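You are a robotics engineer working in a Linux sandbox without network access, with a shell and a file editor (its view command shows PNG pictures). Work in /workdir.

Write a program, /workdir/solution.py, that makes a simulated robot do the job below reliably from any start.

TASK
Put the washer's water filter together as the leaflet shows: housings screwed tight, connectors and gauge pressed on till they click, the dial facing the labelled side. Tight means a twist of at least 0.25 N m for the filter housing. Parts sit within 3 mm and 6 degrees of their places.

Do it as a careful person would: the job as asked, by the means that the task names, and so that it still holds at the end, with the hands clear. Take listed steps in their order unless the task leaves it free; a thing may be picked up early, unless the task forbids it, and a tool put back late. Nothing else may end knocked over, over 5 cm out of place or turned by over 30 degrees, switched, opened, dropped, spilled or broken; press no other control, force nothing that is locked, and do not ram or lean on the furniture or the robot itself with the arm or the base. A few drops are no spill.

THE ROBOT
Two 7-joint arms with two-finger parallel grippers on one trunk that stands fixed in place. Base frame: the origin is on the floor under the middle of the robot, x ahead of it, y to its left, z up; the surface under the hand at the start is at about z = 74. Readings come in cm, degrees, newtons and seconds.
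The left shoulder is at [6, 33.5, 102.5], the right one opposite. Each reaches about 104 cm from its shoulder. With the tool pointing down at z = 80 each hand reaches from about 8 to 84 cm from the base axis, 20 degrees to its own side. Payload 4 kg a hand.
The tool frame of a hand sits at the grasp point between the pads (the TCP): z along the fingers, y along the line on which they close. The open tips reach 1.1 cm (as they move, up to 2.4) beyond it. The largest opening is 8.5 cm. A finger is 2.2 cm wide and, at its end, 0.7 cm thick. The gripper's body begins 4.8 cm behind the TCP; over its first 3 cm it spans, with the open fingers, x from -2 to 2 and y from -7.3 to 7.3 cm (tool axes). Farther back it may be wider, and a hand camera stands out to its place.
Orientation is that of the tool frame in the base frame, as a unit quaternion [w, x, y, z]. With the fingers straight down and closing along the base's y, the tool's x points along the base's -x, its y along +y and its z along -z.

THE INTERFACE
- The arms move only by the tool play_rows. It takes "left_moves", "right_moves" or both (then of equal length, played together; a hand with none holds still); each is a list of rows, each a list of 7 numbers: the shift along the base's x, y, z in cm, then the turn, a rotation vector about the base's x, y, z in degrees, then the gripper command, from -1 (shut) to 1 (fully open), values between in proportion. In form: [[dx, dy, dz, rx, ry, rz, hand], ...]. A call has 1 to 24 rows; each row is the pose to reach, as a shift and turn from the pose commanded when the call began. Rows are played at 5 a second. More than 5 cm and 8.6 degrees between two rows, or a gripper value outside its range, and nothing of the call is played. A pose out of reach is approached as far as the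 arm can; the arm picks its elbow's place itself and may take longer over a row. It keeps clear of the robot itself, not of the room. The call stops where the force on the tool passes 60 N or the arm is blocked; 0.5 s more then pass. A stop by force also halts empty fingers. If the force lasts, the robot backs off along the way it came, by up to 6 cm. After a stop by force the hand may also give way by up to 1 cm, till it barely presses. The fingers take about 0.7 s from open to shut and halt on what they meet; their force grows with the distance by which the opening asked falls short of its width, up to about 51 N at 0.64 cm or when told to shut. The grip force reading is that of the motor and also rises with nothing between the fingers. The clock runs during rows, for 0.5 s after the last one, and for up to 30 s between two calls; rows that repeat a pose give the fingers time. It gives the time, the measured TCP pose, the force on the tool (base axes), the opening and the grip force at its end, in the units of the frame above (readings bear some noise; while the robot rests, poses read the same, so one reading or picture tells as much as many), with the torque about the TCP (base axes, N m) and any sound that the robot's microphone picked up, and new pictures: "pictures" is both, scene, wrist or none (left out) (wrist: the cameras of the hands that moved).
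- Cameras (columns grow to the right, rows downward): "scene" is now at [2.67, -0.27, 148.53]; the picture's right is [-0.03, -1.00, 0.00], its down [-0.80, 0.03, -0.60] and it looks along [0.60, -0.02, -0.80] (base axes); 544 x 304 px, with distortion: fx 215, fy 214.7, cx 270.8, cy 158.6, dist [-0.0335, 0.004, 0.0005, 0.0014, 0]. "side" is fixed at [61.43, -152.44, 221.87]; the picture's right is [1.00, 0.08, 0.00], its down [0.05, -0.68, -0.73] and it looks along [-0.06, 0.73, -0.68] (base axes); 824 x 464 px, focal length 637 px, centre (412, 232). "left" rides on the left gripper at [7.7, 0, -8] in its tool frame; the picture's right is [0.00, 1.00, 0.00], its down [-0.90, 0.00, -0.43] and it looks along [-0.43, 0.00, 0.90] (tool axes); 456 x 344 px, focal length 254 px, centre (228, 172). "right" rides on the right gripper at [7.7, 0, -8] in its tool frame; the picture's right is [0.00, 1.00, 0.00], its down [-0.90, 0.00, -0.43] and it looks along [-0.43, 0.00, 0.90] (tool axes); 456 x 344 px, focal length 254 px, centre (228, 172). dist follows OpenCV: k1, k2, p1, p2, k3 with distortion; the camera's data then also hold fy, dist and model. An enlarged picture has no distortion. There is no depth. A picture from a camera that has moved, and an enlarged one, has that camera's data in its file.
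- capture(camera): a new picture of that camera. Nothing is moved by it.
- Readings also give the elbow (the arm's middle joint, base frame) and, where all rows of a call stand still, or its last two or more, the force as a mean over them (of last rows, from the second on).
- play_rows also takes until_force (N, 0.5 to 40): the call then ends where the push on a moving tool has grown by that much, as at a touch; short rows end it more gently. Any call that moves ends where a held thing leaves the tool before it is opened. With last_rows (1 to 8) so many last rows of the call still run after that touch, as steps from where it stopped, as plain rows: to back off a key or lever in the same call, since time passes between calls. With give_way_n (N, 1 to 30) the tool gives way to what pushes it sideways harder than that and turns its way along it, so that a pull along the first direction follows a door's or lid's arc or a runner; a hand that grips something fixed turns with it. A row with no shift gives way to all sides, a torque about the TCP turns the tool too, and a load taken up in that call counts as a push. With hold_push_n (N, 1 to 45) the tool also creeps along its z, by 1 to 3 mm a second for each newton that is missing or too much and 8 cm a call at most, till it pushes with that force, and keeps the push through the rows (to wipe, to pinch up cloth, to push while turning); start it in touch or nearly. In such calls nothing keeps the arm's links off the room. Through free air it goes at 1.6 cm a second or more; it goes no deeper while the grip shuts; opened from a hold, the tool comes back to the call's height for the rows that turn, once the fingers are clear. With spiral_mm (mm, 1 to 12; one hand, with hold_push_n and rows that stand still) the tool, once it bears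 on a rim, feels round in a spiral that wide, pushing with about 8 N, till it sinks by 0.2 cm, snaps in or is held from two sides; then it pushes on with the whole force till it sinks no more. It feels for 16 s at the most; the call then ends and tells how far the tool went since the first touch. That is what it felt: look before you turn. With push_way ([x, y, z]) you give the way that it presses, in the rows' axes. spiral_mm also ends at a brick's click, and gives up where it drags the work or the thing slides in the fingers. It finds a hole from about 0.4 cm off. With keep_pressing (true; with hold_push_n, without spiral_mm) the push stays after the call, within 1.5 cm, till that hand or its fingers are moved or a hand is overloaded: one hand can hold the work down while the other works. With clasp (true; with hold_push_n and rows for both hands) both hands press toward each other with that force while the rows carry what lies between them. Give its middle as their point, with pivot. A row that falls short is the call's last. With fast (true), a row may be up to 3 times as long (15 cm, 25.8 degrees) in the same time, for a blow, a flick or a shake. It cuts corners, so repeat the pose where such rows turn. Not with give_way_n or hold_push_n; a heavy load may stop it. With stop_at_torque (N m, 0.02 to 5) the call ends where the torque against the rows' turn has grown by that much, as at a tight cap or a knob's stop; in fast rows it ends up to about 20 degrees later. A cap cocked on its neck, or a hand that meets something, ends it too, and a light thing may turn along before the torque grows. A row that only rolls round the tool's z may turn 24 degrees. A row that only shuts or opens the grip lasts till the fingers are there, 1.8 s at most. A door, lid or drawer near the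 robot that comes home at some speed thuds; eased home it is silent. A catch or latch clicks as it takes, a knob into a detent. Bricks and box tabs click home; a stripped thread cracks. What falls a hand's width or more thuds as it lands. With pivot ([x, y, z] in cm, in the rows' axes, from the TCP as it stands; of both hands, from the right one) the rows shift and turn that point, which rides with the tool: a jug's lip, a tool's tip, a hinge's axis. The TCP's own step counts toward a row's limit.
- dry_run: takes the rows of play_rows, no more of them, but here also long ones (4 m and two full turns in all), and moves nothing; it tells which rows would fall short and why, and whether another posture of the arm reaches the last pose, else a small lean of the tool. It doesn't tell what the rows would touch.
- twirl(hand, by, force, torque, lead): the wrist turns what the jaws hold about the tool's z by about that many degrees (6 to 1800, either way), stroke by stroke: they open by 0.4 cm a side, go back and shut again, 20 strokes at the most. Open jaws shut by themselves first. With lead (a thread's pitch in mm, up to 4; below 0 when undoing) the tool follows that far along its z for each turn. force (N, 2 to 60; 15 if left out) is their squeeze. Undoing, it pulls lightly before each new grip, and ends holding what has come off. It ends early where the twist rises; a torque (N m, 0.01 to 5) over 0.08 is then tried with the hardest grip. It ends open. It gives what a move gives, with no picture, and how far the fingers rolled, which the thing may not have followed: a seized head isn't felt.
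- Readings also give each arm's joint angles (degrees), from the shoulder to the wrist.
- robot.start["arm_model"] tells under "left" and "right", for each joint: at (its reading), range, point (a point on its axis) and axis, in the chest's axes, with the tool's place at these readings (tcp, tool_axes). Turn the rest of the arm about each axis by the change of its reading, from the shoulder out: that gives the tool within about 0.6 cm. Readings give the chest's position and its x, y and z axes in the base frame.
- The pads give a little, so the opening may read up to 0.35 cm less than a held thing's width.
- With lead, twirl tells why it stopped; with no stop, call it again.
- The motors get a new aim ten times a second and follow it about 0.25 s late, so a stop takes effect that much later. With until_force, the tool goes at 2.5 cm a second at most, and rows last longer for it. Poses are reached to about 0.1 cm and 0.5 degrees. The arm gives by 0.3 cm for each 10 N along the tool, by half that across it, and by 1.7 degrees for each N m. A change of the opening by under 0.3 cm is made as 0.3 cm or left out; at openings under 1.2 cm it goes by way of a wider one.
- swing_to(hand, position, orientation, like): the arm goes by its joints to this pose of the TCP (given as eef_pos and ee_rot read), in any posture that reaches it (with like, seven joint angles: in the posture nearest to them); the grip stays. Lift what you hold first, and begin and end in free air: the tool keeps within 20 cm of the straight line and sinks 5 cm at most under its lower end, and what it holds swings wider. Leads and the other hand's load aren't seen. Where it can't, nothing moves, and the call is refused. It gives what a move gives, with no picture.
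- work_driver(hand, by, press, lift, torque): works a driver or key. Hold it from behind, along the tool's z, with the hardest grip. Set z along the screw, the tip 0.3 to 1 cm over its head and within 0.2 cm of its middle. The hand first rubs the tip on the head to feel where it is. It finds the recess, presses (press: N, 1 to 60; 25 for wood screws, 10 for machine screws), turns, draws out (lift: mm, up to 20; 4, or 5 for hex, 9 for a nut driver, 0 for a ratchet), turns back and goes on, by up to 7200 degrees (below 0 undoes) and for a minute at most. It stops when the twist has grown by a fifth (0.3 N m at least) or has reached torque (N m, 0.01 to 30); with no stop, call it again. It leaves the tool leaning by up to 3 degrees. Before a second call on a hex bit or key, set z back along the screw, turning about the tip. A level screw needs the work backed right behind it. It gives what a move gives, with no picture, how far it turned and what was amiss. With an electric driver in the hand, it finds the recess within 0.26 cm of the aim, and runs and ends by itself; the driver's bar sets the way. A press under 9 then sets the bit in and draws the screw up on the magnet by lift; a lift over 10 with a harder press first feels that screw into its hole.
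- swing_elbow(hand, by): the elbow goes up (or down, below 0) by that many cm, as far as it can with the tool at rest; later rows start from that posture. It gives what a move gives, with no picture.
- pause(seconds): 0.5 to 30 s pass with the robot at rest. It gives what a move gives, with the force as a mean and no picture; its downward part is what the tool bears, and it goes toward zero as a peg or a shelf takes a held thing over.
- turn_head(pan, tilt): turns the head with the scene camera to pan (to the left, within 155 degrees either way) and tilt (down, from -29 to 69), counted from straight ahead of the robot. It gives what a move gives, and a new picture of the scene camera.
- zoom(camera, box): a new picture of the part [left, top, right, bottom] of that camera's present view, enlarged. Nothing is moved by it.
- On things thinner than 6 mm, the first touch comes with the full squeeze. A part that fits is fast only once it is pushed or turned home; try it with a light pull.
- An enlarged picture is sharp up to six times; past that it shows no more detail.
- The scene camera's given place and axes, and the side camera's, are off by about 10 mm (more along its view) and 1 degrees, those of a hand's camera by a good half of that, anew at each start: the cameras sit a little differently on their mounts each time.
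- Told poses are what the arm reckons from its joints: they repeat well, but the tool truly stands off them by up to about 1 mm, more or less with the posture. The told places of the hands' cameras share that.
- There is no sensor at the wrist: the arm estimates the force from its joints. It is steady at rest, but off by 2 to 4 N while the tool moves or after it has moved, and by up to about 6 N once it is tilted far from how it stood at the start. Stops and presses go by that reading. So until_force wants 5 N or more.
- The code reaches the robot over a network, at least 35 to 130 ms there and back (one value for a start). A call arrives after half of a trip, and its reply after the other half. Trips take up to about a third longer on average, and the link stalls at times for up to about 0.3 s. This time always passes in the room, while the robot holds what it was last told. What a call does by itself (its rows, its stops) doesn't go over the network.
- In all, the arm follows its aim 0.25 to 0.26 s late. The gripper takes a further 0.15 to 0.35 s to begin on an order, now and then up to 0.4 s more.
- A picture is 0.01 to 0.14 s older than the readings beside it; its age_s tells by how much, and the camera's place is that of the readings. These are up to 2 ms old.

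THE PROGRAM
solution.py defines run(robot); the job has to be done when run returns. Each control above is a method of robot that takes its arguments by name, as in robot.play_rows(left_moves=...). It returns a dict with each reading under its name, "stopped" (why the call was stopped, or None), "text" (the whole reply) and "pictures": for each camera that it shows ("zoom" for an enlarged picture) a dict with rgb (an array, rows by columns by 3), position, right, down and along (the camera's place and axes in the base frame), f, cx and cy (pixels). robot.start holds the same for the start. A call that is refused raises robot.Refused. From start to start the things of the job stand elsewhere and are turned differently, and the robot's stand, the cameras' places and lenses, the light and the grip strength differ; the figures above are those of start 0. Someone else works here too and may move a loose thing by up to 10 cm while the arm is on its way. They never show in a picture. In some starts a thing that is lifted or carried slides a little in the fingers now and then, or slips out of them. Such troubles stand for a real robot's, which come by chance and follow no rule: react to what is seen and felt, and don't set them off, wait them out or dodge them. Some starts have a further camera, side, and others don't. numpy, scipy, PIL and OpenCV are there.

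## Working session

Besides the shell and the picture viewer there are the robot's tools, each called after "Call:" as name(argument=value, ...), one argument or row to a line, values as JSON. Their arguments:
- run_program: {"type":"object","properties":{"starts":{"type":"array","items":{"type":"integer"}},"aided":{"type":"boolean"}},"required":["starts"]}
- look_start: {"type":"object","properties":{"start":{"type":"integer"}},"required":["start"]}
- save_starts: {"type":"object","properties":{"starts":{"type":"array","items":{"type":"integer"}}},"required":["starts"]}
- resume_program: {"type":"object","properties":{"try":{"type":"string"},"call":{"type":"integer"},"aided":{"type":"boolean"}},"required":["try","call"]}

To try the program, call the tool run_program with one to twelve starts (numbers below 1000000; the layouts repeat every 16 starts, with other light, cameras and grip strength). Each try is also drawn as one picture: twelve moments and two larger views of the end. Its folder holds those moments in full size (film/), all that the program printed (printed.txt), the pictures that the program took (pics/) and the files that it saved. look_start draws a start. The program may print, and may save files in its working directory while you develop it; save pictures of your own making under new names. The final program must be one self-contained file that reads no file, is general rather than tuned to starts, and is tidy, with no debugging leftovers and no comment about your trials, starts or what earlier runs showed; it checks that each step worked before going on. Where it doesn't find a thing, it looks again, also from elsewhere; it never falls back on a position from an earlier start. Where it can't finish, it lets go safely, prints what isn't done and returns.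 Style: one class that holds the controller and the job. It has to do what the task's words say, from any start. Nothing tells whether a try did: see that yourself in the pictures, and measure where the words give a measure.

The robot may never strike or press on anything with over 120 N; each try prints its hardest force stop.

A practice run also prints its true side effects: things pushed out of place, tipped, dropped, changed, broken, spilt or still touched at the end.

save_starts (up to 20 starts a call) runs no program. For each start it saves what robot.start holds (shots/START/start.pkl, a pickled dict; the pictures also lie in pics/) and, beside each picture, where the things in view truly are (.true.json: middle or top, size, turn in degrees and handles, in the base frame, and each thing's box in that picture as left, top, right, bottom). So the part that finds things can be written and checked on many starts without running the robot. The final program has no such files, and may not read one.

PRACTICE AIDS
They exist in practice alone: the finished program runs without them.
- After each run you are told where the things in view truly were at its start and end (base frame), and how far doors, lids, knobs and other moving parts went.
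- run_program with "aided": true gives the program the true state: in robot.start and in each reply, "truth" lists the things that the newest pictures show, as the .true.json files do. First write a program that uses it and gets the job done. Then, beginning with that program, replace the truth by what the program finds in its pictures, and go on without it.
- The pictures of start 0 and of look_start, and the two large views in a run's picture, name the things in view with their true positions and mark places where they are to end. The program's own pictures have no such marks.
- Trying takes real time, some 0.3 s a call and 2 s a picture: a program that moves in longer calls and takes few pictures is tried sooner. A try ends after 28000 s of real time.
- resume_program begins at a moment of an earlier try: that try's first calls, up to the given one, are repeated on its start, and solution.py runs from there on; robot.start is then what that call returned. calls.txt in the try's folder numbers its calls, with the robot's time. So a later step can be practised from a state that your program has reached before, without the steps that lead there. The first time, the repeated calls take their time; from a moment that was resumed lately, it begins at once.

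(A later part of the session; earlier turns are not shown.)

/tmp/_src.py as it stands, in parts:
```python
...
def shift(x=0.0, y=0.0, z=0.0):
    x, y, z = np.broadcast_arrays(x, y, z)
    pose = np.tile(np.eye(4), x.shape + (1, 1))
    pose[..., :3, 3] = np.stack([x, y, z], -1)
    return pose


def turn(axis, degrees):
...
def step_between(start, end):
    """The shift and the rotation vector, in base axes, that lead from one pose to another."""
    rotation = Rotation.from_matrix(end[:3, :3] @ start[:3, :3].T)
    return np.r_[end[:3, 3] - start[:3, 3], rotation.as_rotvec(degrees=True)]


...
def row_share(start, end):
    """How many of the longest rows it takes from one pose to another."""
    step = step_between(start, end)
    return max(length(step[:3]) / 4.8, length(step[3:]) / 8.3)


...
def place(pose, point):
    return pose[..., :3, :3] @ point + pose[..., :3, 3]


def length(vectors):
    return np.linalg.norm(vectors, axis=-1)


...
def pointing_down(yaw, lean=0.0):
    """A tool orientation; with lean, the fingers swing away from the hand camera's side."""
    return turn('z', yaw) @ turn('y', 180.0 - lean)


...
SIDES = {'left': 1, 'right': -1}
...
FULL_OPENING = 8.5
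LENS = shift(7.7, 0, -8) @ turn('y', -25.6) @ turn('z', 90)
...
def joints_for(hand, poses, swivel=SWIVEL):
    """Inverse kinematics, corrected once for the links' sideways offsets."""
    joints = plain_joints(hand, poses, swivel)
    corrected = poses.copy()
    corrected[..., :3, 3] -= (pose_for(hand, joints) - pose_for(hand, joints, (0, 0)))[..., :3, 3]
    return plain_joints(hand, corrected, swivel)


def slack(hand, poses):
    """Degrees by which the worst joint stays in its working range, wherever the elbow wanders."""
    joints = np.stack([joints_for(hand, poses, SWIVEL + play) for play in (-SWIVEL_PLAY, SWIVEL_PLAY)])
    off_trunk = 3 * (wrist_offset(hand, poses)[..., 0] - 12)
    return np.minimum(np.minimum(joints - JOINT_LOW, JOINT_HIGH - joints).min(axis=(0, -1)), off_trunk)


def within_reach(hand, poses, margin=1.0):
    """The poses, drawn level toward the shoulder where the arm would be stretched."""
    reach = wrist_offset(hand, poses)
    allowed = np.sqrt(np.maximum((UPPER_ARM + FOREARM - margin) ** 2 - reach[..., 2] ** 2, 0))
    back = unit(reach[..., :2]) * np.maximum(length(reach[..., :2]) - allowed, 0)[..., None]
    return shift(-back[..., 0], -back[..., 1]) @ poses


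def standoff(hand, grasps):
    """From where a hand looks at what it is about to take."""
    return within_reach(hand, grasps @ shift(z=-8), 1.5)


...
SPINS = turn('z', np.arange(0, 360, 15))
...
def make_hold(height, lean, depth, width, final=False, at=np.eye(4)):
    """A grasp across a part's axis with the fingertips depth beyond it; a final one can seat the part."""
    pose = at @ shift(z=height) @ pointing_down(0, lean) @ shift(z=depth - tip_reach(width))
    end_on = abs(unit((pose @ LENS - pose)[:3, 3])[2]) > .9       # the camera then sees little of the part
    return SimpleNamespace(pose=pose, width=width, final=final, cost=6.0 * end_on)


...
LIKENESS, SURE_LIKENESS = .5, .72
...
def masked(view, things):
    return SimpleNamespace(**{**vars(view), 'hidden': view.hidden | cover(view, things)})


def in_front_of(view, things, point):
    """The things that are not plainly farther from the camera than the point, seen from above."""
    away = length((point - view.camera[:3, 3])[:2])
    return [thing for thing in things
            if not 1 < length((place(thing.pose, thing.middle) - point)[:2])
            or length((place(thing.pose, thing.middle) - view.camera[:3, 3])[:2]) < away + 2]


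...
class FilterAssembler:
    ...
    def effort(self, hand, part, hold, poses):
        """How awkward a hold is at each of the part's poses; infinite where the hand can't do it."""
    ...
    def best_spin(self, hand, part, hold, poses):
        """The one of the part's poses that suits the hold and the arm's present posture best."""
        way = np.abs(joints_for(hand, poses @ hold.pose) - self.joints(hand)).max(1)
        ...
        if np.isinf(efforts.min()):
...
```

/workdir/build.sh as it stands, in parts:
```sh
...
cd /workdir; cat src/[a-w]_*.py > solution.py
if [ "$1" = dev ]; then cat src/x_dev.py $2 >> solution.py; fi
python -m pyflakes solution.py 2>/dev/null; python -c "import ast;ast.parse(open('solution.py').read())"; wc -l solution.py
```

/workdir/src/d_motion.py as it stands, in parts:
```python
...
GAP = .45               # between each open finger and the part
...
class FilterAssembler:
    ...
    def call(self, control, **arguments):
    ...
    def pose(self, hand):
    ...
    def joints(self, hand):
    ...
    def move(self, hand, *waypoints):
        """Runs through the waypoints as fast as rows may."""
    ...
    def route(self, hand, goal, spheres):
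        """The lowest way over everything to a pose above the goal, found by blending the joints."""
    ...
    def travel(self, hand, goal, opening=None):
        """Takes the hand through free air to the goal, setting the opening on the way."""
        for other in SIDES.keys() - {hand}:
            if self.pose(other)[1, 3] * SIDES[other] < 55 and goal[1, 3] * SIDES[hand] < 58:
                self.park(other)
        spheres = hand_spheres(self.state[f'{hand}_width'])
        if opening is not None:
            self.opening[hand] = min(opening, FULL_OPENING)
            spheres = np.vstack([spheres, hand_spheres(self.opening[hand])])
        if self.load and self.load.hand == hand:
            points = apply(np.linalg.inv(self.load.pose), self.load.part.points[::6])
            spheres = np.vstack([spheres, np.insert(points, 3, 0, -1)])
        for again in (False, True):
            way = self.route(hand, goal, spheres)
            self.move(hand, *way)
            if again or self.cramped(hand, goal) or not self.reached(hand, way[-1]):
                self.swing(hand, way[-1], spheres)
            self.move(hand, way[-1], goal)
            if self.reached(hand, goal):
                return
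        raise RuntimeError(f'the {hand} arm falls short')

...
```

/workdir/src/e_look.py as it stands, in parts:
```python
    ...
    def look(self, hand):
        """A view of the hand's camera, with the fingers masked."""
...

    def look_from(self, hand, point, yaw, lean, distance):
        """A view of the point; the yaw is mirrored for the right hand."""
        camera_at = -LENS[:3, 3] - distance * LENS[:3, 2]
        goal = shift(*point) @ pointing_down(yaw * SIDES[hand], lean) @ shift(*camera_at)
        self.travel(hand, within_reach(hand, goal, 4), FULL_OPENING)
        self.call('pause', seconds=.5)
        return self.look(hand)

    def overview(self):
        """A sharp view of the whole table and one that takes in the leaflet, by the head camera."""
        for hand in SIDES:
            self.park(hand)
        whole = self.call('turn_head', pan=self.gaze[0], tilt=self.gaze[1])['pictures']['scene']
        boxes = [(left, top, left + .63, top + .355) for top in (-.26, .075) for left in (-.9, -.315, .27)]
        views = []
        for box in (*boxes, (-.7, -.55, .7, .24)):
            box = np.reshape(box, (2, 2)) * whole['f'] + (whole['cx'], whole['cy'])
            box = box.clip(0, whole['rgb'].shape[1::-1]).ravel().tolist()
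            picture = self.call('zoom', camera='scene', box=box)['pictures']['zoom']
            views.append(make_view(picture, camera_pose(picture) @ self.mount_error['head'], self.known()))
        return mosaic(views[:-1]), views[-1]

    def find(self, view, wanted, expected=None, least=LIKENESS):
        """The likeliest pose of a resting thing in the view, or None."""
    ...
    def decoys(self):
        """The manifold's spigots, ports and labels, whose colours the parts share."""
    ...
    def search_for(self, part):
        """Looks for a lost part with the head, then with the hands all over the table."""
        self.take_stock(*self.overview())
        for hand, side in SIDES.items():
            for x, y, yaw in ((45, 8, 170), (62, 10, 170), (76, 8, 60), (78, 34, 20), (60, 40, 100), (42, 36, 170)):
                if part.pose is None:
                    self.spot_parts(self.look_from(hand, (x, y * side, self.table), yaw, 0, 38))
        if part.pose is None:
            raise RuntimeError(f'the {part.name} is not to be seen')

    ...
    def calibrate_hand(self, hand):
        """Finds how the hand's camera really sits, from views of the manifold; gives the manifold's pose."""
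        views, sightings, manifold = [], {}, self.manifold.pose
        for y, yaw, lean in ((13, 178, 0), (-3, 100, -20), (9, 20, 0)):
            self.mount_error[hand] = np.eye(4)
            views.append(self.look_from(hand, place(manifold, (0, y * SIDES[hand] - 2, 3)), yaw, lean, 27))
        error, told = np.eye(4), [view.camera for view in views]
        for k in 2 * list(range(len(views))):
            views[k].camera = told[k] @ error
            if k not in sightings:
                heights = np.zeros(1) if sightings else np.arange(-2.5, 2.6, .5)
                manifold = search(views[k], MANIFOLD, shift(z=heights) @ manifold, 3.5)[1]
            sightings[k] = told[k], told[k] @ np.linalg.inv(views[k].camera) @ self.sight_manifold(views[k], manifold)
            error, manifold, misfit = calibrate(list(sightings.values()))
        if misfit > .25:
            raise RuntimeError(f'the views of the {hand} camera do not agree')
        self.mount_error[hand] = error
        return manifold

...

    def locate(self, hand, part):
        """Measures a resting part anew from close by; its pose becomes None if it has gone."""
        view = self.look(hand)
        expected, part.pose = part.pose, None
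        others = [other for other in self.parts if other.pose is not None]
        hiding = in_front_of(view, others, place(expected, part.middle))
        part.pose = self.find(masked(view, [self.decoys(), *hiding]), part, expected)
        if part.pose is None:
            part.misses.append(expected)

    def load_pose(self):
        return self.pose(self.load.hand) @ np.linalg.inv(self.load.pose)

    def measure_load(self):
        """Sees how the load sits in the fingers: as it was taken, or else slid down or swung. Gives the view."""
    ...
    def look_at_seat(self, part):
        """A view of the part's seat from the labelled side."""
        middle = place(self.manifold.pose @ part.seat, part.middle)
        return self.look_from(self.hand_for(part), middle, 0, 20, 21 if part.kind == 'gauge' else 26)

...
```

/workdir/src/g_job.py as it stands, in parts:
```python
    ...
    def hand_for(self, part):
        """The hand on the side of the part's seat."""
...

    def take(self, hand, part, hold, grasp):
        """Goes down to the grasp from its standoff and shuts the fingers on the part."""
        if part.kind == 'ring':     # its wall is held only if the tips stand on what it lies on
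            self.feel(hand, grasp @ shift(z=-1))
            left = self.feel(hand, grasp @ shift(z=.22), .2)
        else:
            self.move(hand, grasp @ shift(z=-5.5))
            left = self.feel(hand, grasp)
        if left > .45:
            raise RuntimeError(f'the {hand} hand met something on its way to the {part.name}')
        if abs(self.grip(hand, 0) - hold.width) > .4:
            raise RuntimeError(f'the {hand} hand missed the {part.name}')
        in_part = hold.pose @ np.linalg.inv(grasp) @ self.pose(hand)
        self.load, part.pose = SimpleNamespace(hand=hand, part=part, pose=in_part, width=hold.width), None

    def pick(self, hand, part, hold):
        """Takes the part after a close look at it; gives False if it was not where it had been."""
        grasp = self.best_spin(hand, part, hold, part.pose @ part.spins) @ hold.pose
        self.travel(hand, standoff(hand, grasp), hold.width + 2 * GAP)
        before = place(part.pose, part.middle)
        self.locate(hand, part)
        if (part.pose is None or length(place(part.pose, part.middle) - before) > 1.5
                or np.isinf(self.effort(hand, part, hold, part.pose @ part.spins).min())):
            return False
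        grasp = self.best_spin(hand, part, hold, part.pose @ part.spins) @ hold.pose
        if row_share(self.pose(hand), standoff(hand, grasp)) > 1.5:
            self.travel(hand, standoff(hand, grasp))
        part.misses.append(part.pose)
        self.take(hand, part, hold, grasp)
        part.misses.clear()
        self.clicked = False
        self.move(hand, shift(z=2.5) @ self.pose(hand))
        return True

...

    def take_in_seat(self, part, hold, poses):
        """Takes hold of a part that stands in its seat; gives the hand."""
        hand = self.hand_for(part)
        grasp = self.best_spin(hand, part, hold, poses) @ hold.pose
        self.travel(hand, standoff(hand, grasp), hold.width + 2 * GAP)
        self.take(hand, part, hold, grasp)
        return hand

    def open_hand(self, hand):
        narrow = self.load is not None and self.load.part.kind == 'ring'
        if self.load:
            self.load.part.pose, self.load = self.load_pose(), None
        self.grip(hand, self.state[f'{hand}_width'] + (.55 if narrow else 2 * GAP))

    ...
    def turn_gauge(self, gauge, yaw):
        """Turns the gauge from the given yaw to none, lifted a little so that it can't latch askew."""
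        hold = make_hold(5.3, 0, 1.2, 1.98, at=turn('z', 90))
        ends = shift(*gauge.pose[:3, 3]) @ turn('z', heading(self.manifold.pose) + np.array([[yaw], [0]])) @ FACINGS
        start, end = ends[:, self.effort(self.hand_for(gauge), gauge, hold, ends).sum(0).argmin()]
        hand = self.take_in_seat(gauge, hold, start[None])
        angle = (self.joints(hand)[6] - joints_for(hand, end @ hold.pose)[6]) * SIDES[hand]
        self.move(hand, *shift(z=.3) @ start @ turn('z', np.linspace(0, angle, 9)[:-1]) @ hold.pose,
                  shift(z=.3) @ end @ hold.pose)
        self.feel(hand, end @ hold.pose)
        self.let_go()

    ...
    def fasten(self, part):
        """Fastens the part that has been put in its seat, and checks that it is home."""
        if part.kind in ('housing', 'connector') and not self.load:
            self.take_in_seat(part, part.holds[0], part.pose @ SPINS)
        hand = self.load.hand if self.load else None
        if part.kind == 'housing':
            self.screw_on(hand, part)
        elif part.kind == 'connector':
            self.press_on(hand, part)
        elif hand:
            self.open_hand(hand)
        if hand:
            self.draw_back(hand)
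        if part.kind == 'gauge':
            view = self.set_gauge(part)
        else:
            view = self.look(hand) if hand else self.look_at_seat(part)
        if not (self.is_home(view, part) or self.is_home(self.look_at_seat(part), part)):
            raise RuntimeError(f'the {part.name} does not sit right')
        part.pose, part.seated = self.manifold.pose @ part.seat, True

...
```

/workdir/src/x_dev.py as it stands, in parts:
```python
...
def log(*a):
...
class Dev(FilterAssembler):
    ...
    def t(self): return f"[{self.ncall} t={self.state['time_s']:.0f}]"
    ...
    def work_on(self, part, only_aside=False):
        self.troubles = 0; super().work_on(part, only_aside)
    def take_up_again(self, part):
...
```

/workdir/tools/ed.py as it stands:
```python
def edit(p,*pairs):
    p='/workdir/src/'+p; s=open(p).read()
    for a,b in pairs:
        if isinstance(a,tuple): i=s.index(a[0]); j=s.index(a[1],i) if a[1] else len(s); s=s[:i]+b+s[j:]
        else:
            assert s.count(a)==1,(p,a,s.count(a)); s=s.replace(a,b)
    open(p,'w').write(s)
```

View /tmp/o.png

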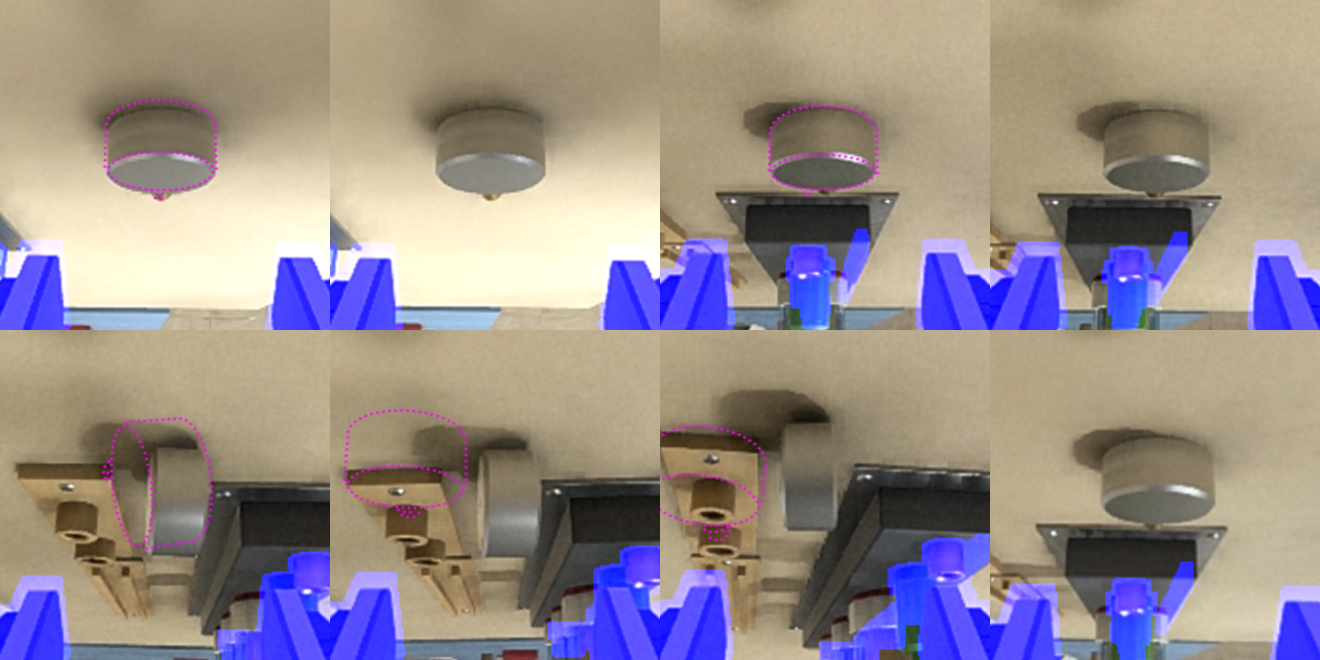

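```bash
cd /workdir && cat > /tmp/e.py <<'EOF'
exec(open('/workdir/tools/ed.py').read())
edit('e_look.py',
(('    def look_from(','    def overview'),'''    def look_from(self, hand, point, distance, yaws=np.arange(0, 360, 20), leans=(-25, -12, 0)):
        """A view of the point, at the one of the yaws (mirrored for the right hand) and leans that suits the arm best."""
        turns = pointing_down(np.reshape(yaws, (-1, 1)) * SIDES[hand], leans).reshape(-1, 4, 4)
        wished = shift(*point) @ turns @ shift(*-LENS[:3, 3] - distance * LENS[:3, 2])
        goals = within_reach(hand, wished, 4)
        efforts = (np.maximum(25 - slack(hand, goals), 0) + length((goals - wished)[:, :3, 3])
                   + np.abs(joints_for(hand, goals) - self.joints(hand)).max(1) / 20)
        self.travel(hand, goals[efforts.argmin()], FULL_OPENING)
        self.call('pause', seconds=.5)
        return self.look(hand)

'''),
('''            for x, y, yaw in ((45, 8, 170), (62, 10, 170), (76, 8, 60), (78, 34, 20), (60, 40, 100), (42, 36, 170)):
''','''            for x, y in ((45, 10), (62, 10), (78, 10), (80, 36), (60, 40), (40, 36)):
'''),
('(x, y * side, self.table), yaw, 0, 38)','(x, y * side, self.table), 38)'),
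('''place(manifold, (0, y * SIDES[hand] - 2, 3)), yaw, lean, 27)''','''place(manifold, (0, y * SIDES[hand] - 2, 3)), 27, yaw, lean)'''),
('''middle, 0, 20, 21 if part.kind == 'gauge' else 26)''','''middle, 21 if part.kind == 'gauge' else 26, 0, 20)'''),
(('    def locate(','    def load_pose'),'''    def locate(self, hand, part):
        """Measures a resting part anew from close by, or else from above; its pose becomes None if it has gone."""
        expected, middle = part.pose, place(part.pose, part.middle)
        others = [other for other in self.parts if other.pose is not None and other is not part]
        for least in (SURE_LIKENESS, LIKENESS):
            part.pose = expected
            view = self.look(hand) if least > LIKENESS else self.look_from(hand, middle, 24 + part.height)
            part.pose = None
            part.pose = self.find(masked(view, [self.decoys(), *in_front_of(view, others, middle)]), part, expected, least)
            if part.pose is not None:
                return
        part.misses.append(expected)

'''))
edit('g_job.py',
(('    def take(self','        if part.kind == \'ring\':     #'),'''    def stand_off(self, hand, part, hold, poses):
        """Brings the open hand over the handiest grasp that the part's poses offer; gives that grasp."""
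        grasp = self.best_spin(hand, part, hold, poses) @ hold.pose
        self.travel(hand, standoff(hand, grasp), hold.width + 2 * GAP)
        return grasp

    def take(self, hand, part, hold, poses):
        """Goes down to a grasp of the part and shuts the fingers on it."""
        grasp = self.stand_off(hand, part, hold, poses)
'''),
(('        grasp = self.best_spin(hand, part, hold, part.pose @ part.spins) @ hold.pose\n        self.travel(hand, standoff(hand, grasp), hold.width + 2 * GAP)\n        before','        before'),
'''        self.stand_off(hand, part, hold, part.pose @ part.spins)
'''),
('''        grasp = self.best_spin(hand, part, hold, part.pose @ part.spins) @ hold.pose
        if row_share(self.pose(hand), standoff(hand, grasp)) > 1.5:
            self.travel(hand, standoff(hand, grasp))
        part.misses.append(part.pose)
        self.take(hand, part, hold, grasp)
''','''        part.misses.append(part.pose)
        self.take(hand, part, hold, part.pose @ part.spins)
'''),
(('    def take_in_seat','    def open_hand'),''),
('''        hold = make_hold(5.3, 0, 1.2, 1.98, at=turn('z', 90))
''','''        hand, hold = self.hand_for(gauge), make_hold(5.3, 0, 1.2, 1.98, at=turn('z', 90))
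'''),
('self.effort(self.hand_for(gauge), gauge','self.effort(hand, gauge'),
('hand = self.take_in_seat(gauge, hold, start[None])','self.take(hand, gauge, hold, start[None])'),
('self.take_in_seat(part, part.holds[0], part.pose @ SPINS)','self.take(self.hand_for(part), part, part.holds[0], part.pose @ SPINS)'),
)
edit('d_motion.py',
('''            way = self.route(hand, goal, spheres)
            self.move(hand, *way)
''','''            way = self.route(hand, goal, spheres)
            if len(way) > 1:
                self.move(hand, *way)
'''))
edit('x_dev.py',
('''    def take(self, hand, part, hold, grasp):
        try: super().take(hand, part, hold, grasp)
        finally: log(self.t(), ' take w', self.state[hand + '_width'], 'gf', self.state[hand + '_gripper_force'], 'off', step_between(grasp, self.pose(hand)),''',
'''    def stand_off(self, *a):
        self.grasp = super().stand_off(*a); return self.grasp
    def look_from(self, hand, point, distance, *a):
        if not a: log(self.t(), ' LOOK from above', hand, np.array(point)); self.tag = 'above ' + self.working.name
        return super().look_from(hand, point, distance, *a)
    def take(self, hand, part, hold, poses):
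        try: super().take(hand, part, hold, poses)
        finally: log(self.t(), ' take w', self.state[hand + '_width'], 'gf', self.state[hand + '_gripper_force'], 'off', step_between(self.grasp, self.pose(hand)),'''),
('self.troubles = 0; super()','self.troubles = 0; self.working = part; super()'))
EOF
python /tmp/e.py && grep -n "def pick" -A 18 src/g_job.py && ./build.sh dev
```

```text
30:    def pick(self, hand, part, hold):
31-        """Takes the part after a close look at it; gives False if it was not where it had been."""
32-        self.stand_off(hand, part, hold, part.pose @ part.spins)
33-        before = place(part.pose, part.middle)
34-        self.locate(hand, part)
35-        if (part.pose is None or length(place(part.pose, part.middle) - before) > 1.5
36-                or np.isinf(self.effort(hand, part, hold, part.pose @ part.spins).min())):
37-            return False
38-        part.misses.append(part.pose)
39-        self.take(hand, part, hold, part.pose @ part.spins)
40-        part.misses.clear()
41-        self.clicked = False
42-        self.move(hand, shift(z=2.5) @ self.pose(hand))
43-        return True
44-
45-    def push_clear(self, part):
46-        """Pushes a part that can't be gripped where it lies toward a place where it can."""
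47-        hand, start, way = self.plan_push(part)
48-        self.travel(hand, standoff(hand, start), 0)
1667 solution.py
```

Call:
run_program(
  starts=[0,2,4,6,8,9,10,11,12,13,14,15],
  aided=true,
)

```text
start 0: the program ran to its end; ended at 1191 s after 592 calls; force stops 0; side effects: none; picture: runs/024_start0/film.png
truly, at the start (base frame, cm): sealing ring middle [67.5, 10.7, 75.4], turned -90.0 degrees; sediment cartridge middle [72.0, -33.7, 78.0], turned 159.0 degrees; sealing ring middle [67.5, 2.0, 75.4], turned -90.0 degrees; carbon cartridge middle [78.9, -28.6, 78.0], turned -29.0 degrees; sealing ring middle [67.5, -6.7, 75.4], turned -90.0 degrees; resin cartridge middle [62.5, -31.5, 78.0], turned -56.0 degrees; mesh strainer middle [49.5, -31.3, 75.6], turned 34.0 degrees; filter housing middle [40.3, 6.8, 76.8], turned 65.0 degrees; filter housing middle [58.2, 25.2, 76.8], turned -79.0 degrees; filter housing middle [73.2, 33.5, 76.8], turned 87.0 degrees; inlet connector middle [77.0, -41.1, 75.4], turned 151.0 degrees; outlet connector middle [34.4, -26.0, 75.4], turned -124.0 degrees; pressure gauge middle [41.5, -5.4, 75.0], turned 3.0 degrees; leaflet middle [86.5, -1.4, 87.3], turned -79.0 degrees
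truly, at the end (base frame, cm): sealing ring middle [56.0, 5.3, 76.9], turned -74.0 degrees; sediment cartridge middle [56.0, 5.2, 82.3], turned -125.0 degrees; sealing ring middle [56.0, -3.1, 76.9], turned -75.0 degrees; carbon cartridge middle [56.0, -3.0, 82.3], turned 38.0 degrees; sealing ring middle [56.1, -11.2, 76.9], turned -48.0 degrees; resin cartridge middle [56.0, -11.2, 82.3], turned -14.0 degrees; mesh strainer middle [56.0, 11.6, 79.1], turned 75.0 degrees; filter housing middle [56.0, -11.2, 82.0], turned 82.0 degrees; filter housing middle [56.0, 5.2, 82.0], turned 81.0 degrees; filter housing middle [56.0, -3.0, 82.0], turned -123.0 degrees; inlet connector middle [56.0, 11.6, 80.5], turned -74.0 degrees; outlet connector middle [56.0, -17.6, 80.5], turned -167.0 degrees; pressure gauge middle [56.0, -22.2, 80.1], turned -89.0 degrees
Looking again, as the housing of the resin stage slipped out of the fingers.
Looking again, as the inlet connector slipped out of the fingers.
Looking again, as the gauge is not in its port.
The filter is put together.

start 2: the program ran to its end; ended at 1144 s after 539 calls; force stops 0; side effects: none; picture: runs/024_start2/film.png
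truly, at the start (base frame, cm): sealing ring middle [72.5, 5.7, 75.4], turned -90.0 degrees; sediment cartridge middle [75.7, -46.9, 78.0], turned -50.0 degrees; sealing ring middle [72.5, -3.0, 75.4], turned -90.0 degrees; carbon cartridge middle [62.4, -44.3, 78.0], turned 157.0 degrees; sealing ring middle [72.5, -11.7, 75.4], turned -90.0 degrees; resin cartridge middle [48.6, -19.3, 78.0], turned -104.0 degrees; mesh strainer middle [68.2, -16.2, 74.7], turned 91.0 degrees; filter housing middle [56.1, 19.5, 76.8], turned 128.0 degrees; filter housing middle [42.4, -1.8, 76.8], turned -65.0 degrees; filter housing middle [78.9, 24.6, 76.8], turned 150.0 degrees; inlet connector middle [59.9, -35.5, 75.4], turned 86.0 degrees; outlet connector middle [79.5, -17.6, 75.4], turned 86.0 degrees; pressure gauge middle [85.6, -38.9, 75.0], turned -75.0 degrees
truly, at the end (base frame, cm): sealing ring middle [61.0, 0.3, 76.9], turned -125.0 degrees; sediment cartridge middle [61.0, 0.2, 82.3], turned -17.0 degrees; sealing ring middle [61.0, -8.0, 76.9], turned -48.0 degrees; carbon cartridge middle [61.0, -8.0, 82.3], turned 126.0 degrees; resin cartridge middle [61.0, -16.1, 82.3], turned -112.0 degrees; filter housing middle [61.0, -8.0, 82.0], turned -178.0 degrees; filter housing middle [61.0, -16.2, 82.0], turned -53.0 degrees; filter housing middle [61.0, 0.2, 82.0], turned 46.0 degrees; inlet connector middle [61.1, 6.6, 80.5], turned -53.0 degrees; outlet connector middle [61.0, -22.6, 80.5], turned 176.0 degrees; pressure gauge middle [61.0, -27.2, 80.1], turned -90.0 degrees
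Looking again, as the carbon cartridge slipped out of the fingers.
Looking again, as the gauge is not in its port.
The filter is put together.

start 4: the program ran to its end; ended at 1161 s after 485 calls; force stops 0; side effects: none; picture: runs/024_start4/film.png
truly, at the start (base frame, cm): sealing ring middle [72.5, 15.7, 75.4], turned -90.0 degrees; sediment cartridge middle [53.9, -29.3, 78.0], turned -35.0 degrees; sealing ring middle [72.5, 7.0, 75.4], turned -90.0 degrees; carbon cartridge middle [58.6, -39.2, 78.0], turned -122.0 degrees; sealing ring middle [72.5, -1.7, 75.4], turned -90.0 degrees; resin cartridge middle [45.1, -6.9, 78.0], turned 66.0 degrees; mesh strainer middle [76.2, -9.9, 74.7], turned 91.0 degrees; filter housing middle [43.5, 9.1, 76.8], turned 46.0 degrees; filter housing middle [38.9, 26.9, 76.8], turned -124.0 degrees; filter housing middle [59.3, 33.0, 76.8], turned 75.0 degrees; inlet connector middle [67.4, -19.5, 75.4], turned 93.0 degrees; outlet connector middle [90.6, -32.1, 75.4], turned -118.0 degrees; pressure gauge middle [75.5, -16.5, 75.5], turned 77.0 degrees; leaflet middle [89.5, 11.6, 87.3], turned -93.0 degrees
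truly, at the end (base frame, cm): sealing ring middle [60.9, 10.2, 76.9], turned -118.0 degrees; sediment cartridge middle [61.0, 10.2, 82.3], turned 32.0 degrees; sealing ring middle [60.9, 1.9, 76.9], turned -126.0 degrees; carbon cartridge middle [61.0, 2.0, 82.3], turned -93.0 degrees; sealing ring middle [60.9, -6.2, 76.9], turned -47.0 degrees; resin cartridge middle [61.0, -6.2, 82.3], turned 17.0 degrees; mesh strainer middle [61.0, 16.6, 79.1], turned -117.0 degrees; filter housing middle [61.0, -6.2, 82.0], turned 19.0 degrees; filter housing middle [61.0, 10.2, 82.0], turned 146.0 degrees; filter housing middle [61.0, 2.0, 82.0], turned 113.0 degrees; inlet connector middle [61.0, 16.6, 80.5], turned 133.0 degrees; outlet connector middle [61.0, -12.6, 80.5], turned 85.0 degrees; pressure gauge middle [61.0, -17.2, 80.1], turned -89.0 degrees
The filter is put together.

start 6: the program ran to its end; ended at 783 s after 300 calls; force stops 0; side effects: none; picture: runs/024_start6/film.png
truly, at the start (base frame, cm): sealing ring middle [67.5, 15.7, 75.4], turned -90.0 degrees; sediment cartridge middle [71.2, -41.6, 78.0], turned 176.0 degrees; sealing ring middle [67.5, 7.0, 75.4], turned -90.0 degrees; carbon cartridge middle [56.9, -41.2, 78.0], turned -164.0 degrees; sealing ring middle [67.5, -1.7, 75.4], turned -90.0 degrees; resin cartridge middle [47.1, -27.2, 78.0], turned 42.0 degrees; mesh strainer middle [64.6, -36.5, 75.6], turned 42.0 degrees; filter housing middle [43.9, 9.9, 76.8], turned -50.0 degrees; filter housing middle [59.0, 30.2, 76.8], turned 103.0 degrees; filter housing middle [77.3, 30.0, 76.8], turned 50.0 degrees; inlet connector middle [77.1, -34.4, 75.4], turned 38.0 degrees; outlet connector middle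 [36.5, -4.8, 75.4], turned 40.0 degrees; pressure gauge middle [58.1, -27.5, 75.0], turned 37.0 degrees
truly, at the end (base frame, cm): sealing ring middle [56.0, 10.3, 76.9], turned -133.0 degrees; sediment cartridge middle [56.0, 10.2, 82.3], turned -108.0 degrees; sealing ring middle [56.1, 2.0, 76.9], turned -82.0 degrees; carbon cartridge middle [56.0, 2.0, 82.3], turned -106.0 degrees; sealing ring middle [56.0, -6.3, 76.9], turned -85.0 degrees; resin cartridge middle [56.0, -6.1, 82.3], turned 48.0 degrees; mesh strainer middle [62.8, 0.6, 74.7], turned 98.0 degrees; filter housing middle [56.0, -6.2, 82.0], turned -60.0 degrees; filter housing middle [56.0, 2.0, 82.0], turned -132.0 degrees; filter housing middle [56.0, 10.2, 82.0], turned 124.0 degrees; inlet connector middle [77.1, -34.4, 75.4], turned 38.0 degrees; outlet connector middle [36.5, -4.8, 75.4], turned 40.0 degrees; pressure gauge middle [58.1, -27.5, 75.0], turned 37.0 degrees
Looking again, as the sealing ring of the resin stage slipped out of the fingers.
Looking again, as the strainer slipped out of the fingers.
CRASH

start 8: the program ran to its end; ended at 1045 s after 458 calls; force stops 0; side effects: none; picture: runs/024_start8/film.png
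truly, at the start (base frame, cm): sealing ring middle [72.5, 15.7, 75.4], turned -90.0 degrees; sediment cartridge middle [75.3, -29.8, 78.0], turned 107.0 degrees; sealing ring middle [72.5, 7.0, 75.4], turned -90.0 degrees; carbon cartridge middle [80.9, 9.0, 78.0], turned -108.0 degrees; sealing ring middle [72.5, -1.7, 75.4], turned -90.0 degrees; resin cartridge middle [49.4, -1.9, 78.0], turned -46.0 degrees; mesh strainer middle [45.1, -18.6, 75.6], turned -22.0 degrees; filter housing middle [68.6, 37.8, 76.8], turned -118.0 degrees; filter housing middle [51.8, 38.8, 76.8], turned 91.0 degrees; filter housing middle [60.2, 26.9, 76.8], turned -173.0 degrees; inlet connector middle [81.7, -31.2, 75.4], turned -91.0 degrees; outlet connector middle [63.7, -34.1, 75.4], turned -119.0 degrees; pressure gauge middle [64.7, -22.9, 75.0], turned -23.0 degrees
truly, at the end (base frame, cm): sealing ring middle [61.0, 10.2, 76.9], turned -122.0 degrees; sediment cartridge middle [61.0, 10.2, 82.3], turned 169.0 degrees; sealing ring middle [61.0, 2.1, 76.9], turned -123.0 degrees; carbon cartridge middle [61.0, 2.0, 82.3], turned -155.0 degrees; sealing ring middle [61.0, -6.2, 76.9], turned -33.0 degrees; resin cartridge middle [61.0, -6.1, 82.3], turned -63.0 degrees; mesh strainer middle [61.0, 16.6, 79.1], turned 38.0 degrees; filter housing middle [61.0, 10.2, 82.0], turned 94.0 degrees; filter housing middle [61.0, 2.0, 82.0], turned 78.0 degrees; filter housing middle [61.0, -6.2, 82.0], turned 29.0 degrees; inlet connector middle [61.0, 16.6, 80.5], turned 21.0 degrees; outlet connector middle [61.0, -12.6, 80.5], turned 148.0 degrees; pressure gauge middle [61.0, -17.2, 80.1], turned -90.0 degrees
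The filter is put together.

start 9: the program ran to its end; ended at 1213 s after 580 calls; force stops 1, the hardest at 60 N; side effects: none; picture: runs/024_start9/film.png
truly, at the start (base frame, cm): sealing ring middle [72.5, 5.7, 75.4], turned -90.0 degrees; sediment cartridge middle [79.6, -23.3, 78.0], turned -106.0 degrees; sealing ring middle [72.5, -3.0, 75.4], turned -90.0 degrees; carbon cartridge middle [45.5, -38.6, 78.0], turned 44.0 degrees; sealing ring middle [72.5, -11.7, 75.4], turned -90.0 degrees; resin cartridge middle [68.5, -41.9, 78.0], turned 9.0 degrees; mesh strainer middle [86.6, -49.9, 75.6], turned -128.0 degrees; filter housing middle [49.3, -5.4, 76.8], turned 109.0 degrees; filter housing middle [68.8, 20.6, 76.8], turned 50.0 degrees; filter housing middle [49.7, 23.8, 76.8], turned -114.0 degrees; inlet connector middle [80.9, -40.1, 75.4], turned 145.0 degrees; outlet connector middle [56.5, -49.2, 75.4], turned -23.0 degrees; pressure gauge middle [45.0, -16.8, 75.0], turned 132.0 degrees
truly, at the end (base frame, cm): sealing ring middle [61.0, 0.3, 76.9], turned -121.0 degrees; sediment cartridge middle [61.0, 0.2, 82.3], turned 0.0 degrees; sealing ring middle [61.0, -8.1, 76.9], turned -45.0 degrees; carbon cartridge middle [61.0, -8.0, 82.3], turned 102.0 degrees; sealing ring middle [61.0, -16.3, 76.9], turned -46.0 degrees; resin cartridge middle [61.0, -16.1, 82.3], turned 50.0 degrees; mesh strainer middle [61.0, 6.7, 79.1], turned 22.0 degrees; filter housing middle [61.0, -16.2, 82.0], turned -29.0 degrees; filter housing middle [61.0, -8.0, 82.0], turned 66.0 degrees; filter housing middle [61.0, 0.2, 82.0], turned 74.0 degrees; inlet connector middle [61.0, 6.6, 80.5], turned 167.0 degrees;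 outlet connector middle [61.0, -22.6, 80.5], turned -93.0 degrees; pressure gauge middle [61.0, -27.2, 80.1], turned -90.0 degrees
Looking again, as the sediment cartridge slipped out of the fingers.
Looking again, as the inlet connector slipped out of the fingers.
Looking again, as the inlet connector slipped out of the fingers.
The filter is put together.

start 10: the program ran to its end; ended at 20 s after 28 calls; force stops 0; side effects: none; picture: runs/024_start10/film.png
truly, at the start (base frame, cm): sealing ring middle [72.5, 15.7, 75.4], turned -90.0 degrees; sediment cartridge middle [79.2, -12.5, 78.0], turned 155.0 degrees; sealing ring middle [72.5, 7.0, 75.4], turned -90.0 degrees; carbon cartridge middle [69.5, -29.4, 78.0], turned -72.0 degrees; sealing ring middle [72.5, -1.7, 75.4], turned -90.0 degrees; resin cartridge middle [59.3, -25.9, 78.0], turned 159.0 degrees; mesh strainer middle [45.5, -21.0, 75.6], turned -125.0 degrees; filter housing middle [46.6, 15.5, 76.8], turned -40.0 degrees; filter housing middle [63.2, 29.3, 76.8], turned 108.0 degrees; filter housing middle [75.1, 32.1, 76.8], turned 47.0 degrees; inlet connector middle [78.6, -29.2, 75.4], turned 18.0 degrees; outlet connector middle [86.5, -34.6, 75.4], turned -1.0 degrees; pressure gauge middle [82.7, -20.8, 75.0], turned 157.0 degrees
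truly, at the end (base frame, cm): sealing ring middle [72.5, 15.7, 75.4], turned -90.0 degrees; sediment cartridge middle [79.2, -12.5, 78.0], turned 155.0 degrees; sealing ring middle [72.5, 7.0, 75.4], turned -90.0 degrees; carbon cartridge middle [69.5, -29.4, 78.0], turned -72.0 degrees; sealing ring middle [72.5, -1.7, 75.4], turned -90.0 degrees; resin cartridge middle [59.3, -25.9, 78.0], turned 159.0 degrees; mesh strainer middle [45.5, -21.0, 75.6], turned -125.0 degrees; filter housing middle [46.6, 15.5, 76.8], turned -40.0 degrees; filter housing middle [63.2, 29.3, 76.8], turned 108.0 degrees; filter housing middle [75.1, 32.1, 76.8], turned 47.0 degrees; inlet connector middle [78.6, -29.2, 75.4], turned 18.0 degrees; outlet connector middle [86.5, -34.6, 75.4], turned -1.0 degrees; pressure gauge middle [82.7, -20.8, 75.0], turned 157.0 degrees
Looking again, as the manifold is not to be seen.
Looking again, as the manifold is not to be seen.
Looking again, as the manifold is not to be seen.
Stopped, as the table could not be surveyed.
Not fitted: sealing ring of the sediment stage, sealing ring of the carbon stage, sealing ring of the resin stage, sediment cartridge, carbon cartridge, resin cartridge, housing of the sediment stage, housing of the carbon stage, housing of the resin stage, strainer, inlet connector, outlet connector, gauge.

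start 11: the program ran to its end; ended at 1079 s after 454 calls; force stops 0; side effects: none; picture: runs/024_start11/film.png
truly, at the start (base frame, cm): sealing ring middle [67.5, 15.7, 75.4], turned -90.0 degrees; sediment cartridge middle [58.0, -38.6, 78.0], turned 175.0 degrees; sealing ring middle [67.4, 6.7, 75.4], turned -91.0 degrees; carbon cartridge middle [78.2, -29.3, 78.0], turned -14.0 degrees; sealing ring middle [67.5, -1.7, 75.4], turned -90.0 degrees; resin cartridge middle [44.4, -8.6, 78.0], turned -180.0 degrees; mesh strainer middle [68.6, -28.2, 75.6], turned 1.0 degrees; filter housing middle [57.6, 23.3, 76.8], turned -6.0 degrees; filter housing middle [47.3, 33.3, 76.8], turned 49.0 degrees; filter housing middle [44.6, 6.0, 76.8], turned 60.0 degrees; inlet connector middle [41.7, -22.2, 75.4], turned 153.0 degrees; outlet connector middle [39.7, -32.4, 75.4], turned -116.0 degrees; pressure gauge middle [56.8, -23.0, 75.0], turned 80.0 degrees
truly, at the end (base frame, cm): sealing ring middle [55.9, 10.3, 76.9], turned -109.0 degrees; sediment cartridge middle [56.0, 10.2, 82.3], turned -97.0 degrees; sealing ring middle [56.1, 2.0, 76.9], turned -82.0 degrees; carbon cartridge middle [56.0, 2.0, 82.3], turned 31.0 degrees; sealing ring middle [55.9, -6.1, 76.9], turned -88.0 degrees; resin cartridge middle [56.0, -6.1, 82.3], turned -179.0 degrees; mesh strainer middle [56.0, 16.6, 79.1], turned 43.0 degrees; filter housing middle [56.0, 2.0, 82.0], turned 89.0 degrees; filter housing middle [56.0, 10.2, 82.0], turned 73.0 degrees; filter housing middle [56.0, -6.2, 82.0], turned -79.0 degrees; inlet connector middle [56.1, 16.6, 80.5], turned 102.0 degrees; outlet connector middle [56.0, -12.6, 80.5], turned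 -80.0 degrees; pressure gauge middle [56.0, -17.2, 80.1], turned -90.0 degrees
The filter is put together.

start 12: the program ran to its end; ended at 1119 s after 502 calls; force stops 0; side effects: none; picture: runs/024_start12/film.png
truly, at the start (base frame, cm): sealing ring middle [67.5, 10.7, 75.4], turned -90.0 degrees; sediment cartridge middle [48.2, -31.5, 78.0], turned 79.0 degrees; sealing ring middle [67.5, 2.0, 75.4], turned -90.0 degrees; carbon cartridge middle [56.9, -41.9, 78.0], turned 167.0 degrees; sealing ring middle [67.5, -6.7, 75.4], turned -90.0 degrees; resin cartridge middle [58.8, -34.5, 78.0], turned -37.0 degrees; mesh strainer middle [61.5, -27.3, 75.6], turned 23.0 degrees; filter housing middle [68.8, 42.3, 76.8], turned -172.0 degrees; filter housing middle [75.1, 17.8, 76.8], turned 79.0 degrees; filter housing middle [75.7, 29.6, 76.8], turned -2.0 degrees; inlet connector middle [75.3, -10.2, 75.4], turned 151.0 degrees; outlet connector middle [42.9, -23.5, 75.4], turned -145.0 degrees; pressure gauge middle [67.2, -41.7, 75.0], turned -67.0 degrees
truly, at the end (base frame, cm): sealing ring middle [56.0, 5.2, 76.9], turned -81.0 degrees; sediment cartridge middle [56.0, 5.2, 82.3], turned 62.0 degrees; sealing ring middle [56.0, -3.1, 76.9], turned -44.0 degrees; carbon cartridge middle [56.0, -2.9, 82.3], turned -113.0 degrees; sealing ring middle [56.1, -11.2, 76.9], turned -48.0 degrees; resin cartridge middle [56.0, -11.1, 82.3], turned 11.0 degrees; mesh strainer middle [56.0, 11.6, 79.1], turned 83.0 degrees; filter housing middle [56.0, 5.2, 82.0], turned 23.0 degrees; filter housing middle [56.0, -11.2, 82.0], turned 90.0 degrees; filter housing middle [56.0, -3.0, 82.0], turned 69.0 degrees; inlet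 connector middle [56.0, 11.6, 80.5], turned -58.0 degrees; outlet connector middle [56.0, -17.6, 80.5], turned -14.0 degrees; pressure gauge middle [56.0, -22.2, 80.1], turned -90.0 degrees
Looking again, as the housing of the sediment stage slipped out of the fingers.
The filter is put together.

start 13: the program ran to its end; ended at 1082 s after 491 calls; force stops 0; side effects: none; picture: runs/024_start13/film.png
truly, at the start (base frame, cm): sealing ring middle [72.5, 15.7, 75.4], turned -90.0 degrees; sediment cartridge middle [42.5, -13.3, 78.0], turned -32.0 degrees; sealing ring middle [72.5, 7.0, 75.4], turned -90.0 degrees; carbon cartridge middle [59.5, -33.1, 78.0], turned 28.0 degrees; sealing ring middle [72.5, -1.7, 75.4], turned -90.0 degrees; resin cartridge middle [81.0, -5.9, 78.0], turned -82.0 degrees; mesh strainer middle [45.8, -31.2, 75.6], turned -79.0 degrees; filter housing middle [46.5, 0.5, 76.8], turned -13.0 degrees; filter housing middle [55.8, 36.9, 76.8], turned -11.0 degrees; filter housing middle [73.6, 35.5, 76.8], turned -160.0 degrees; inlet connector middle [76.7, -36.8, 75.4], turned -103.0 degrees; outlet connector middle [49.8, -13.4, 75.4], turned -81.0 degrees; pressure gauge middle [65.1, -23.5, 75.1], turned 158.0 degrees
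truly, at the end (base frame, cm): sediment cartridge middle [61.0, 10.2, 82.3], turned 12.0 degrees; sealing ring middle [61.0, 2.1, 76.9], turned -135.0 degrees; carbon cartridge middle [61.0, 2.0, 82.3], turned 21.0 degrees; sealing ring middle [61.0, -6.2, 76.9], turned -49.0 degrees; resin cartridge middle [61.0, -6.2, 82.3], turned -75.0 degrees; filter housing middle [61.0, -6.2, 82.0], turned -85.0 degrees; filter housing middle [61.0, 10.2, 82.0], turned 83.0 degrees; filter housing middle [61.0, 2.0, 82.0], turned 121.0 degrees; inlet connector middle [61.0, 16.6, 80.5], turned 9.0 degrees; outlet connector middle [61.1, -12.6, 80.6], turned -160.0 degrees; pressure gauge middle [61.0, -17.2, 80.1], turned -90.0 degrees
Looking again, as the housing of the resin stage slipped out of the fingers.
Looking again, as the outlet connector slipped out of the fingers.
The filter is put together.

start 14: the program ran to its end; ended at 1072 s after 472 calls; force stops 0; side effects: none; picture: runs/024_start14/film.png
truly, at the start (base frame, cm): sealing ring middle [72.5, 15.7, 75.4], turned -90.0 degrees; sediment cartridge middle [57.9, -28.2, 78.0], turned -23.0 degrees; sealing ring middle [72.5, 7.0, 75.4], turned -90.0 degrees; carbon cartridge middle [86.5, -32.5, 78.0], turned -65.0 degrees; sealing ring middle [72.5, -1.7, 75.4], turned -90.0 degrees; resin cartridge middle [42.5, -20.1, 78.0], turned -95.0 degrees; mesh strainer middle [63.7, -43.2, 75.6], turned 39.0 degrees; filter housing middle [38.6, 6.5, 76.8], turned -65.0 degrees; filter housing middle [55.6, 26.1, 76.8], turned -160.0 degrees; filter housing middle [85.0, 29.6, 76.8], turned 45.0 degrees; inlet connector middle [60.9, -37.1, 75.4], turned 118.0 degrees; outlet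 connector middle [50.3, -12.6, 75.4], turned -114.0 degrees; pressure gauge middle [48.1, -3.9, 75.0], turned 70.0 degrees
truly, at the end (base frame, cm): sealing ring middle [61.0, 10.1, 76.9], turned -112.0 degrees; sediment cartridge middle [61.0, 10.2, 82.3], turned -56.0 degrees; sealing ring middle [61.1, 2.0, 76.9], turned -128.0 degrees; carbon cartridge middle [61.0, 2.1, 82.3], turned -36.0 degrees; sealing ring middle [61.0, -6.1, 76.9], turned -48.0 degrees; resin cartridge middle [61.0, -6.1, 82.3], turned -97.0 degrees; mesh strainer middle [61.0, 16.6, 79.1], turned -112.0 degrees; filter housing middle [61.0, -6.2, 82.0], turned 43.0 degrees; filter housing middle [61.0, 10.2, 82.0], turned 119.0 degrees; filter housing middle [61.0, 2.0, 82.0], turned 18.0 degrees; inlet connector middle [61.0, 16.6, 80.5], turned 1.0 degrees; outlet connector middle [61.0, -12.6, 80.5], turned 35.0 degrees; pressure gauge middle [61.0, -17.2, 80.1], turned -92.0 degrees
The filter is put together.

start 15: the program ran to its end; ended at 1024 s after 443 calls; force stops 0; side effects: none; picture: runs/024_start15/film.png
truly, at the start (base frame, cm): sealing ring middle [72.5, 5.7, 75.4], turned -90.0 degrees; sediment cartridge middle [47.3, -21.2, 78.0], turned 47.0 degrees; sealing ring middle [72.5, -3.0, 75.4], turned -90.0 degrees; carbon cartridge middle [80.2, -40.8, 78.0], turned 121.0 degrees; sealing ring middle [72.4, -11.9, 75.4], turned -90.0 degrees; resin cartridge middle [80.1, -32.5, 78.0], turned -124.0 degrees; mesh strainer middle [54.1, -11.2, 74.7], turned -90.0 degrees; filter housing middle [67.2, 21.3, 76.8], turned -112.0 degrees; filter housing middle [41.6, 13.8, 76.8], turned 107.0 degrees; filter housing middle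 [53.8, 19.0, 76.8], turned 162.0 degrees; inlet connector middle [56.4, -52.5, 75.4], turned -96.0 degrees; outlet connector middle [40.0, -22.9, 75.4], turned 88.0 degrees; pressure gauge middle [46.1, -4.8, 75.0], turned -136.0 degrees
truly, at the end (base frame, cm): sealing ring middle [61.0, 0.3, 76.9], turned -118.0 degrees; sediment cartridge middle [61.0, 0.2, 82.3], turned 11.0 degrees; sealing ring middle [61.0, -8.1, 76.9], turned -43.0 degrees; carbon cartridge middle [61.0, -8.0, 82.3], turned 178.0 degrees; sealing ring middle [61.0, -16.2, 76.9], turned -58.0 degrees; resin cartridge middle [61.0, -16.2, 82.3], turned -77.0 degrees; mesh strainer middle [61.0, 6.6, 79.1], turned -20.0 degrees; filter housing middle [61.0, 0.2, 82.0], turned 70.0 degrees; filter housing middle [61.0, -16.2, 82.0], turned -47.0 degrees; filter housing middle [61.0, -8.0, 82.0], turned -98.0 degrees; inlet connector middle [61.0, 6.6, 80.5], turned 15.0 degrees; outlet connector middle [61.0, -22.6, 80.5], turned -92.0 degrees; pressure gauge middle [61.0, -27.2, 80.1], turned -90.0 degrees
The filter is put together.
```

```bash
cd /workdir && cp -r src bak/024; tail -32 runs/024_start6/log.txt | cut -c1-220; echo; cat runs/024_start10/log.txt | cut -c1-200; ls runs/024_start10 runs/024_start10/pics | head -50
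```

```text
[300 t=782]  LOOK from above left [45. 10. 74.]
Traceback (most recent call last):
  File "solution.py", line 1664, in run
    try: d.run()
         ~~~~~^^
  File "solution.py", line 1569, in run
    self.work_on(part)
    ~~~~~~~~~~~~^^^^^^
  File "solution.py", line 1657, in work_on
    self.troubles = 0; self.working = part; super().work_on(part, only_aside)
                                            ~~~~~~~~~~~~~~~^^^^^^^^^^^^^^^^^^
  File "solution.py", line 1534, in work_on
    self.advance(part, only_aside)
    ~~~~~~~~~~~~^^^^^^^^^^^^^^^^^^
  File "solution.py", line 1483, in advance
    self.search_for(part)
    ~~~~~~~~~~~~~~~^^^^^^
  File "solution.py", line 1058, in search_for
    self.spot_parts(self.look_from(hand, (x, y * side, self.table), 38))
                    ~~~~~~~~~~~~~~^^^^^^^^^^^^^^^^^^^^^^^^^^^^^^^^^^^^^
  File "solution.py", line 1640, in look_from
    return super().look_from(hand, point, distance, *a)
           ~~~~~~~~~~~~~~~~~^^^^^^^^^^^^^^^^^^^^^^^^^^^
  File "solution.py", line 957, in look_from
    turns = pointing_down(np.reshape(yaws, (-1, 1)) * SIDES[hand], leans).reshape(-1, 4, 4)
            ~~~~~~~~~~~~~^^^^^^^^^^^^^^^^^^^^^^^^^^^^^^^^^^^^^^^^^^^^^^^^
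  File "solution.py", line 91, in pointing_down
    return turn('z', yaw) @ turn('y', 180.0 - lean)
                                      ~~~~~~^~~~~~
TypeError: unsupported operand type(s) for -: 'float' and 'tuple'

[300 t=782] end

PRINT Looking again, as the manifold is not to be seen.
PRINT Looking again, as the manifold is not to be seen.
PRINT Looking again, as the manifold is not to be seen.
PRINT Stopped, as the table could not be surveyed.
PRINT Not fitted: sealing ring of the sediment stage, sealing ring of the carbon stage, sealing ring of the resin stage, sediment cartridge, carbon cartridge, resin cartridge, housing of the sediment 
[28 t=20] end
runs/024_start10:
calls.txt
film
film.png
log.txt
pics
printed.txt
recs.pkl
solution.py

runs/024_start10/pics:
000_left.json
000_left.png
000_right.json
000_right.png
000_scene.json
000_scene.png
006_scene.json
006_scene.png
007_zoom.json
007_zoom.png
008_zoom.json
008_zoom.png
009_zoom.json
009_zoom.png
010_zoom.json
010_zoom.png
011_zoom.json
011_zoom.png
012_zoom.json
012_zoom.png
013_zoom.json
013_zoom.png
014_scene.json
014_scene.png
015_zoom.json
015_zoom.png
016_zoom.json
016_zoom.png
017_zoom.json
017_zoom.png
018_zoom.json
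018_zoom.png
019_zoom.json
019_zoom.png
020_zoom.json
020_zoom.png
021_zoom.json
021_zoom.png
022_scene.json
```

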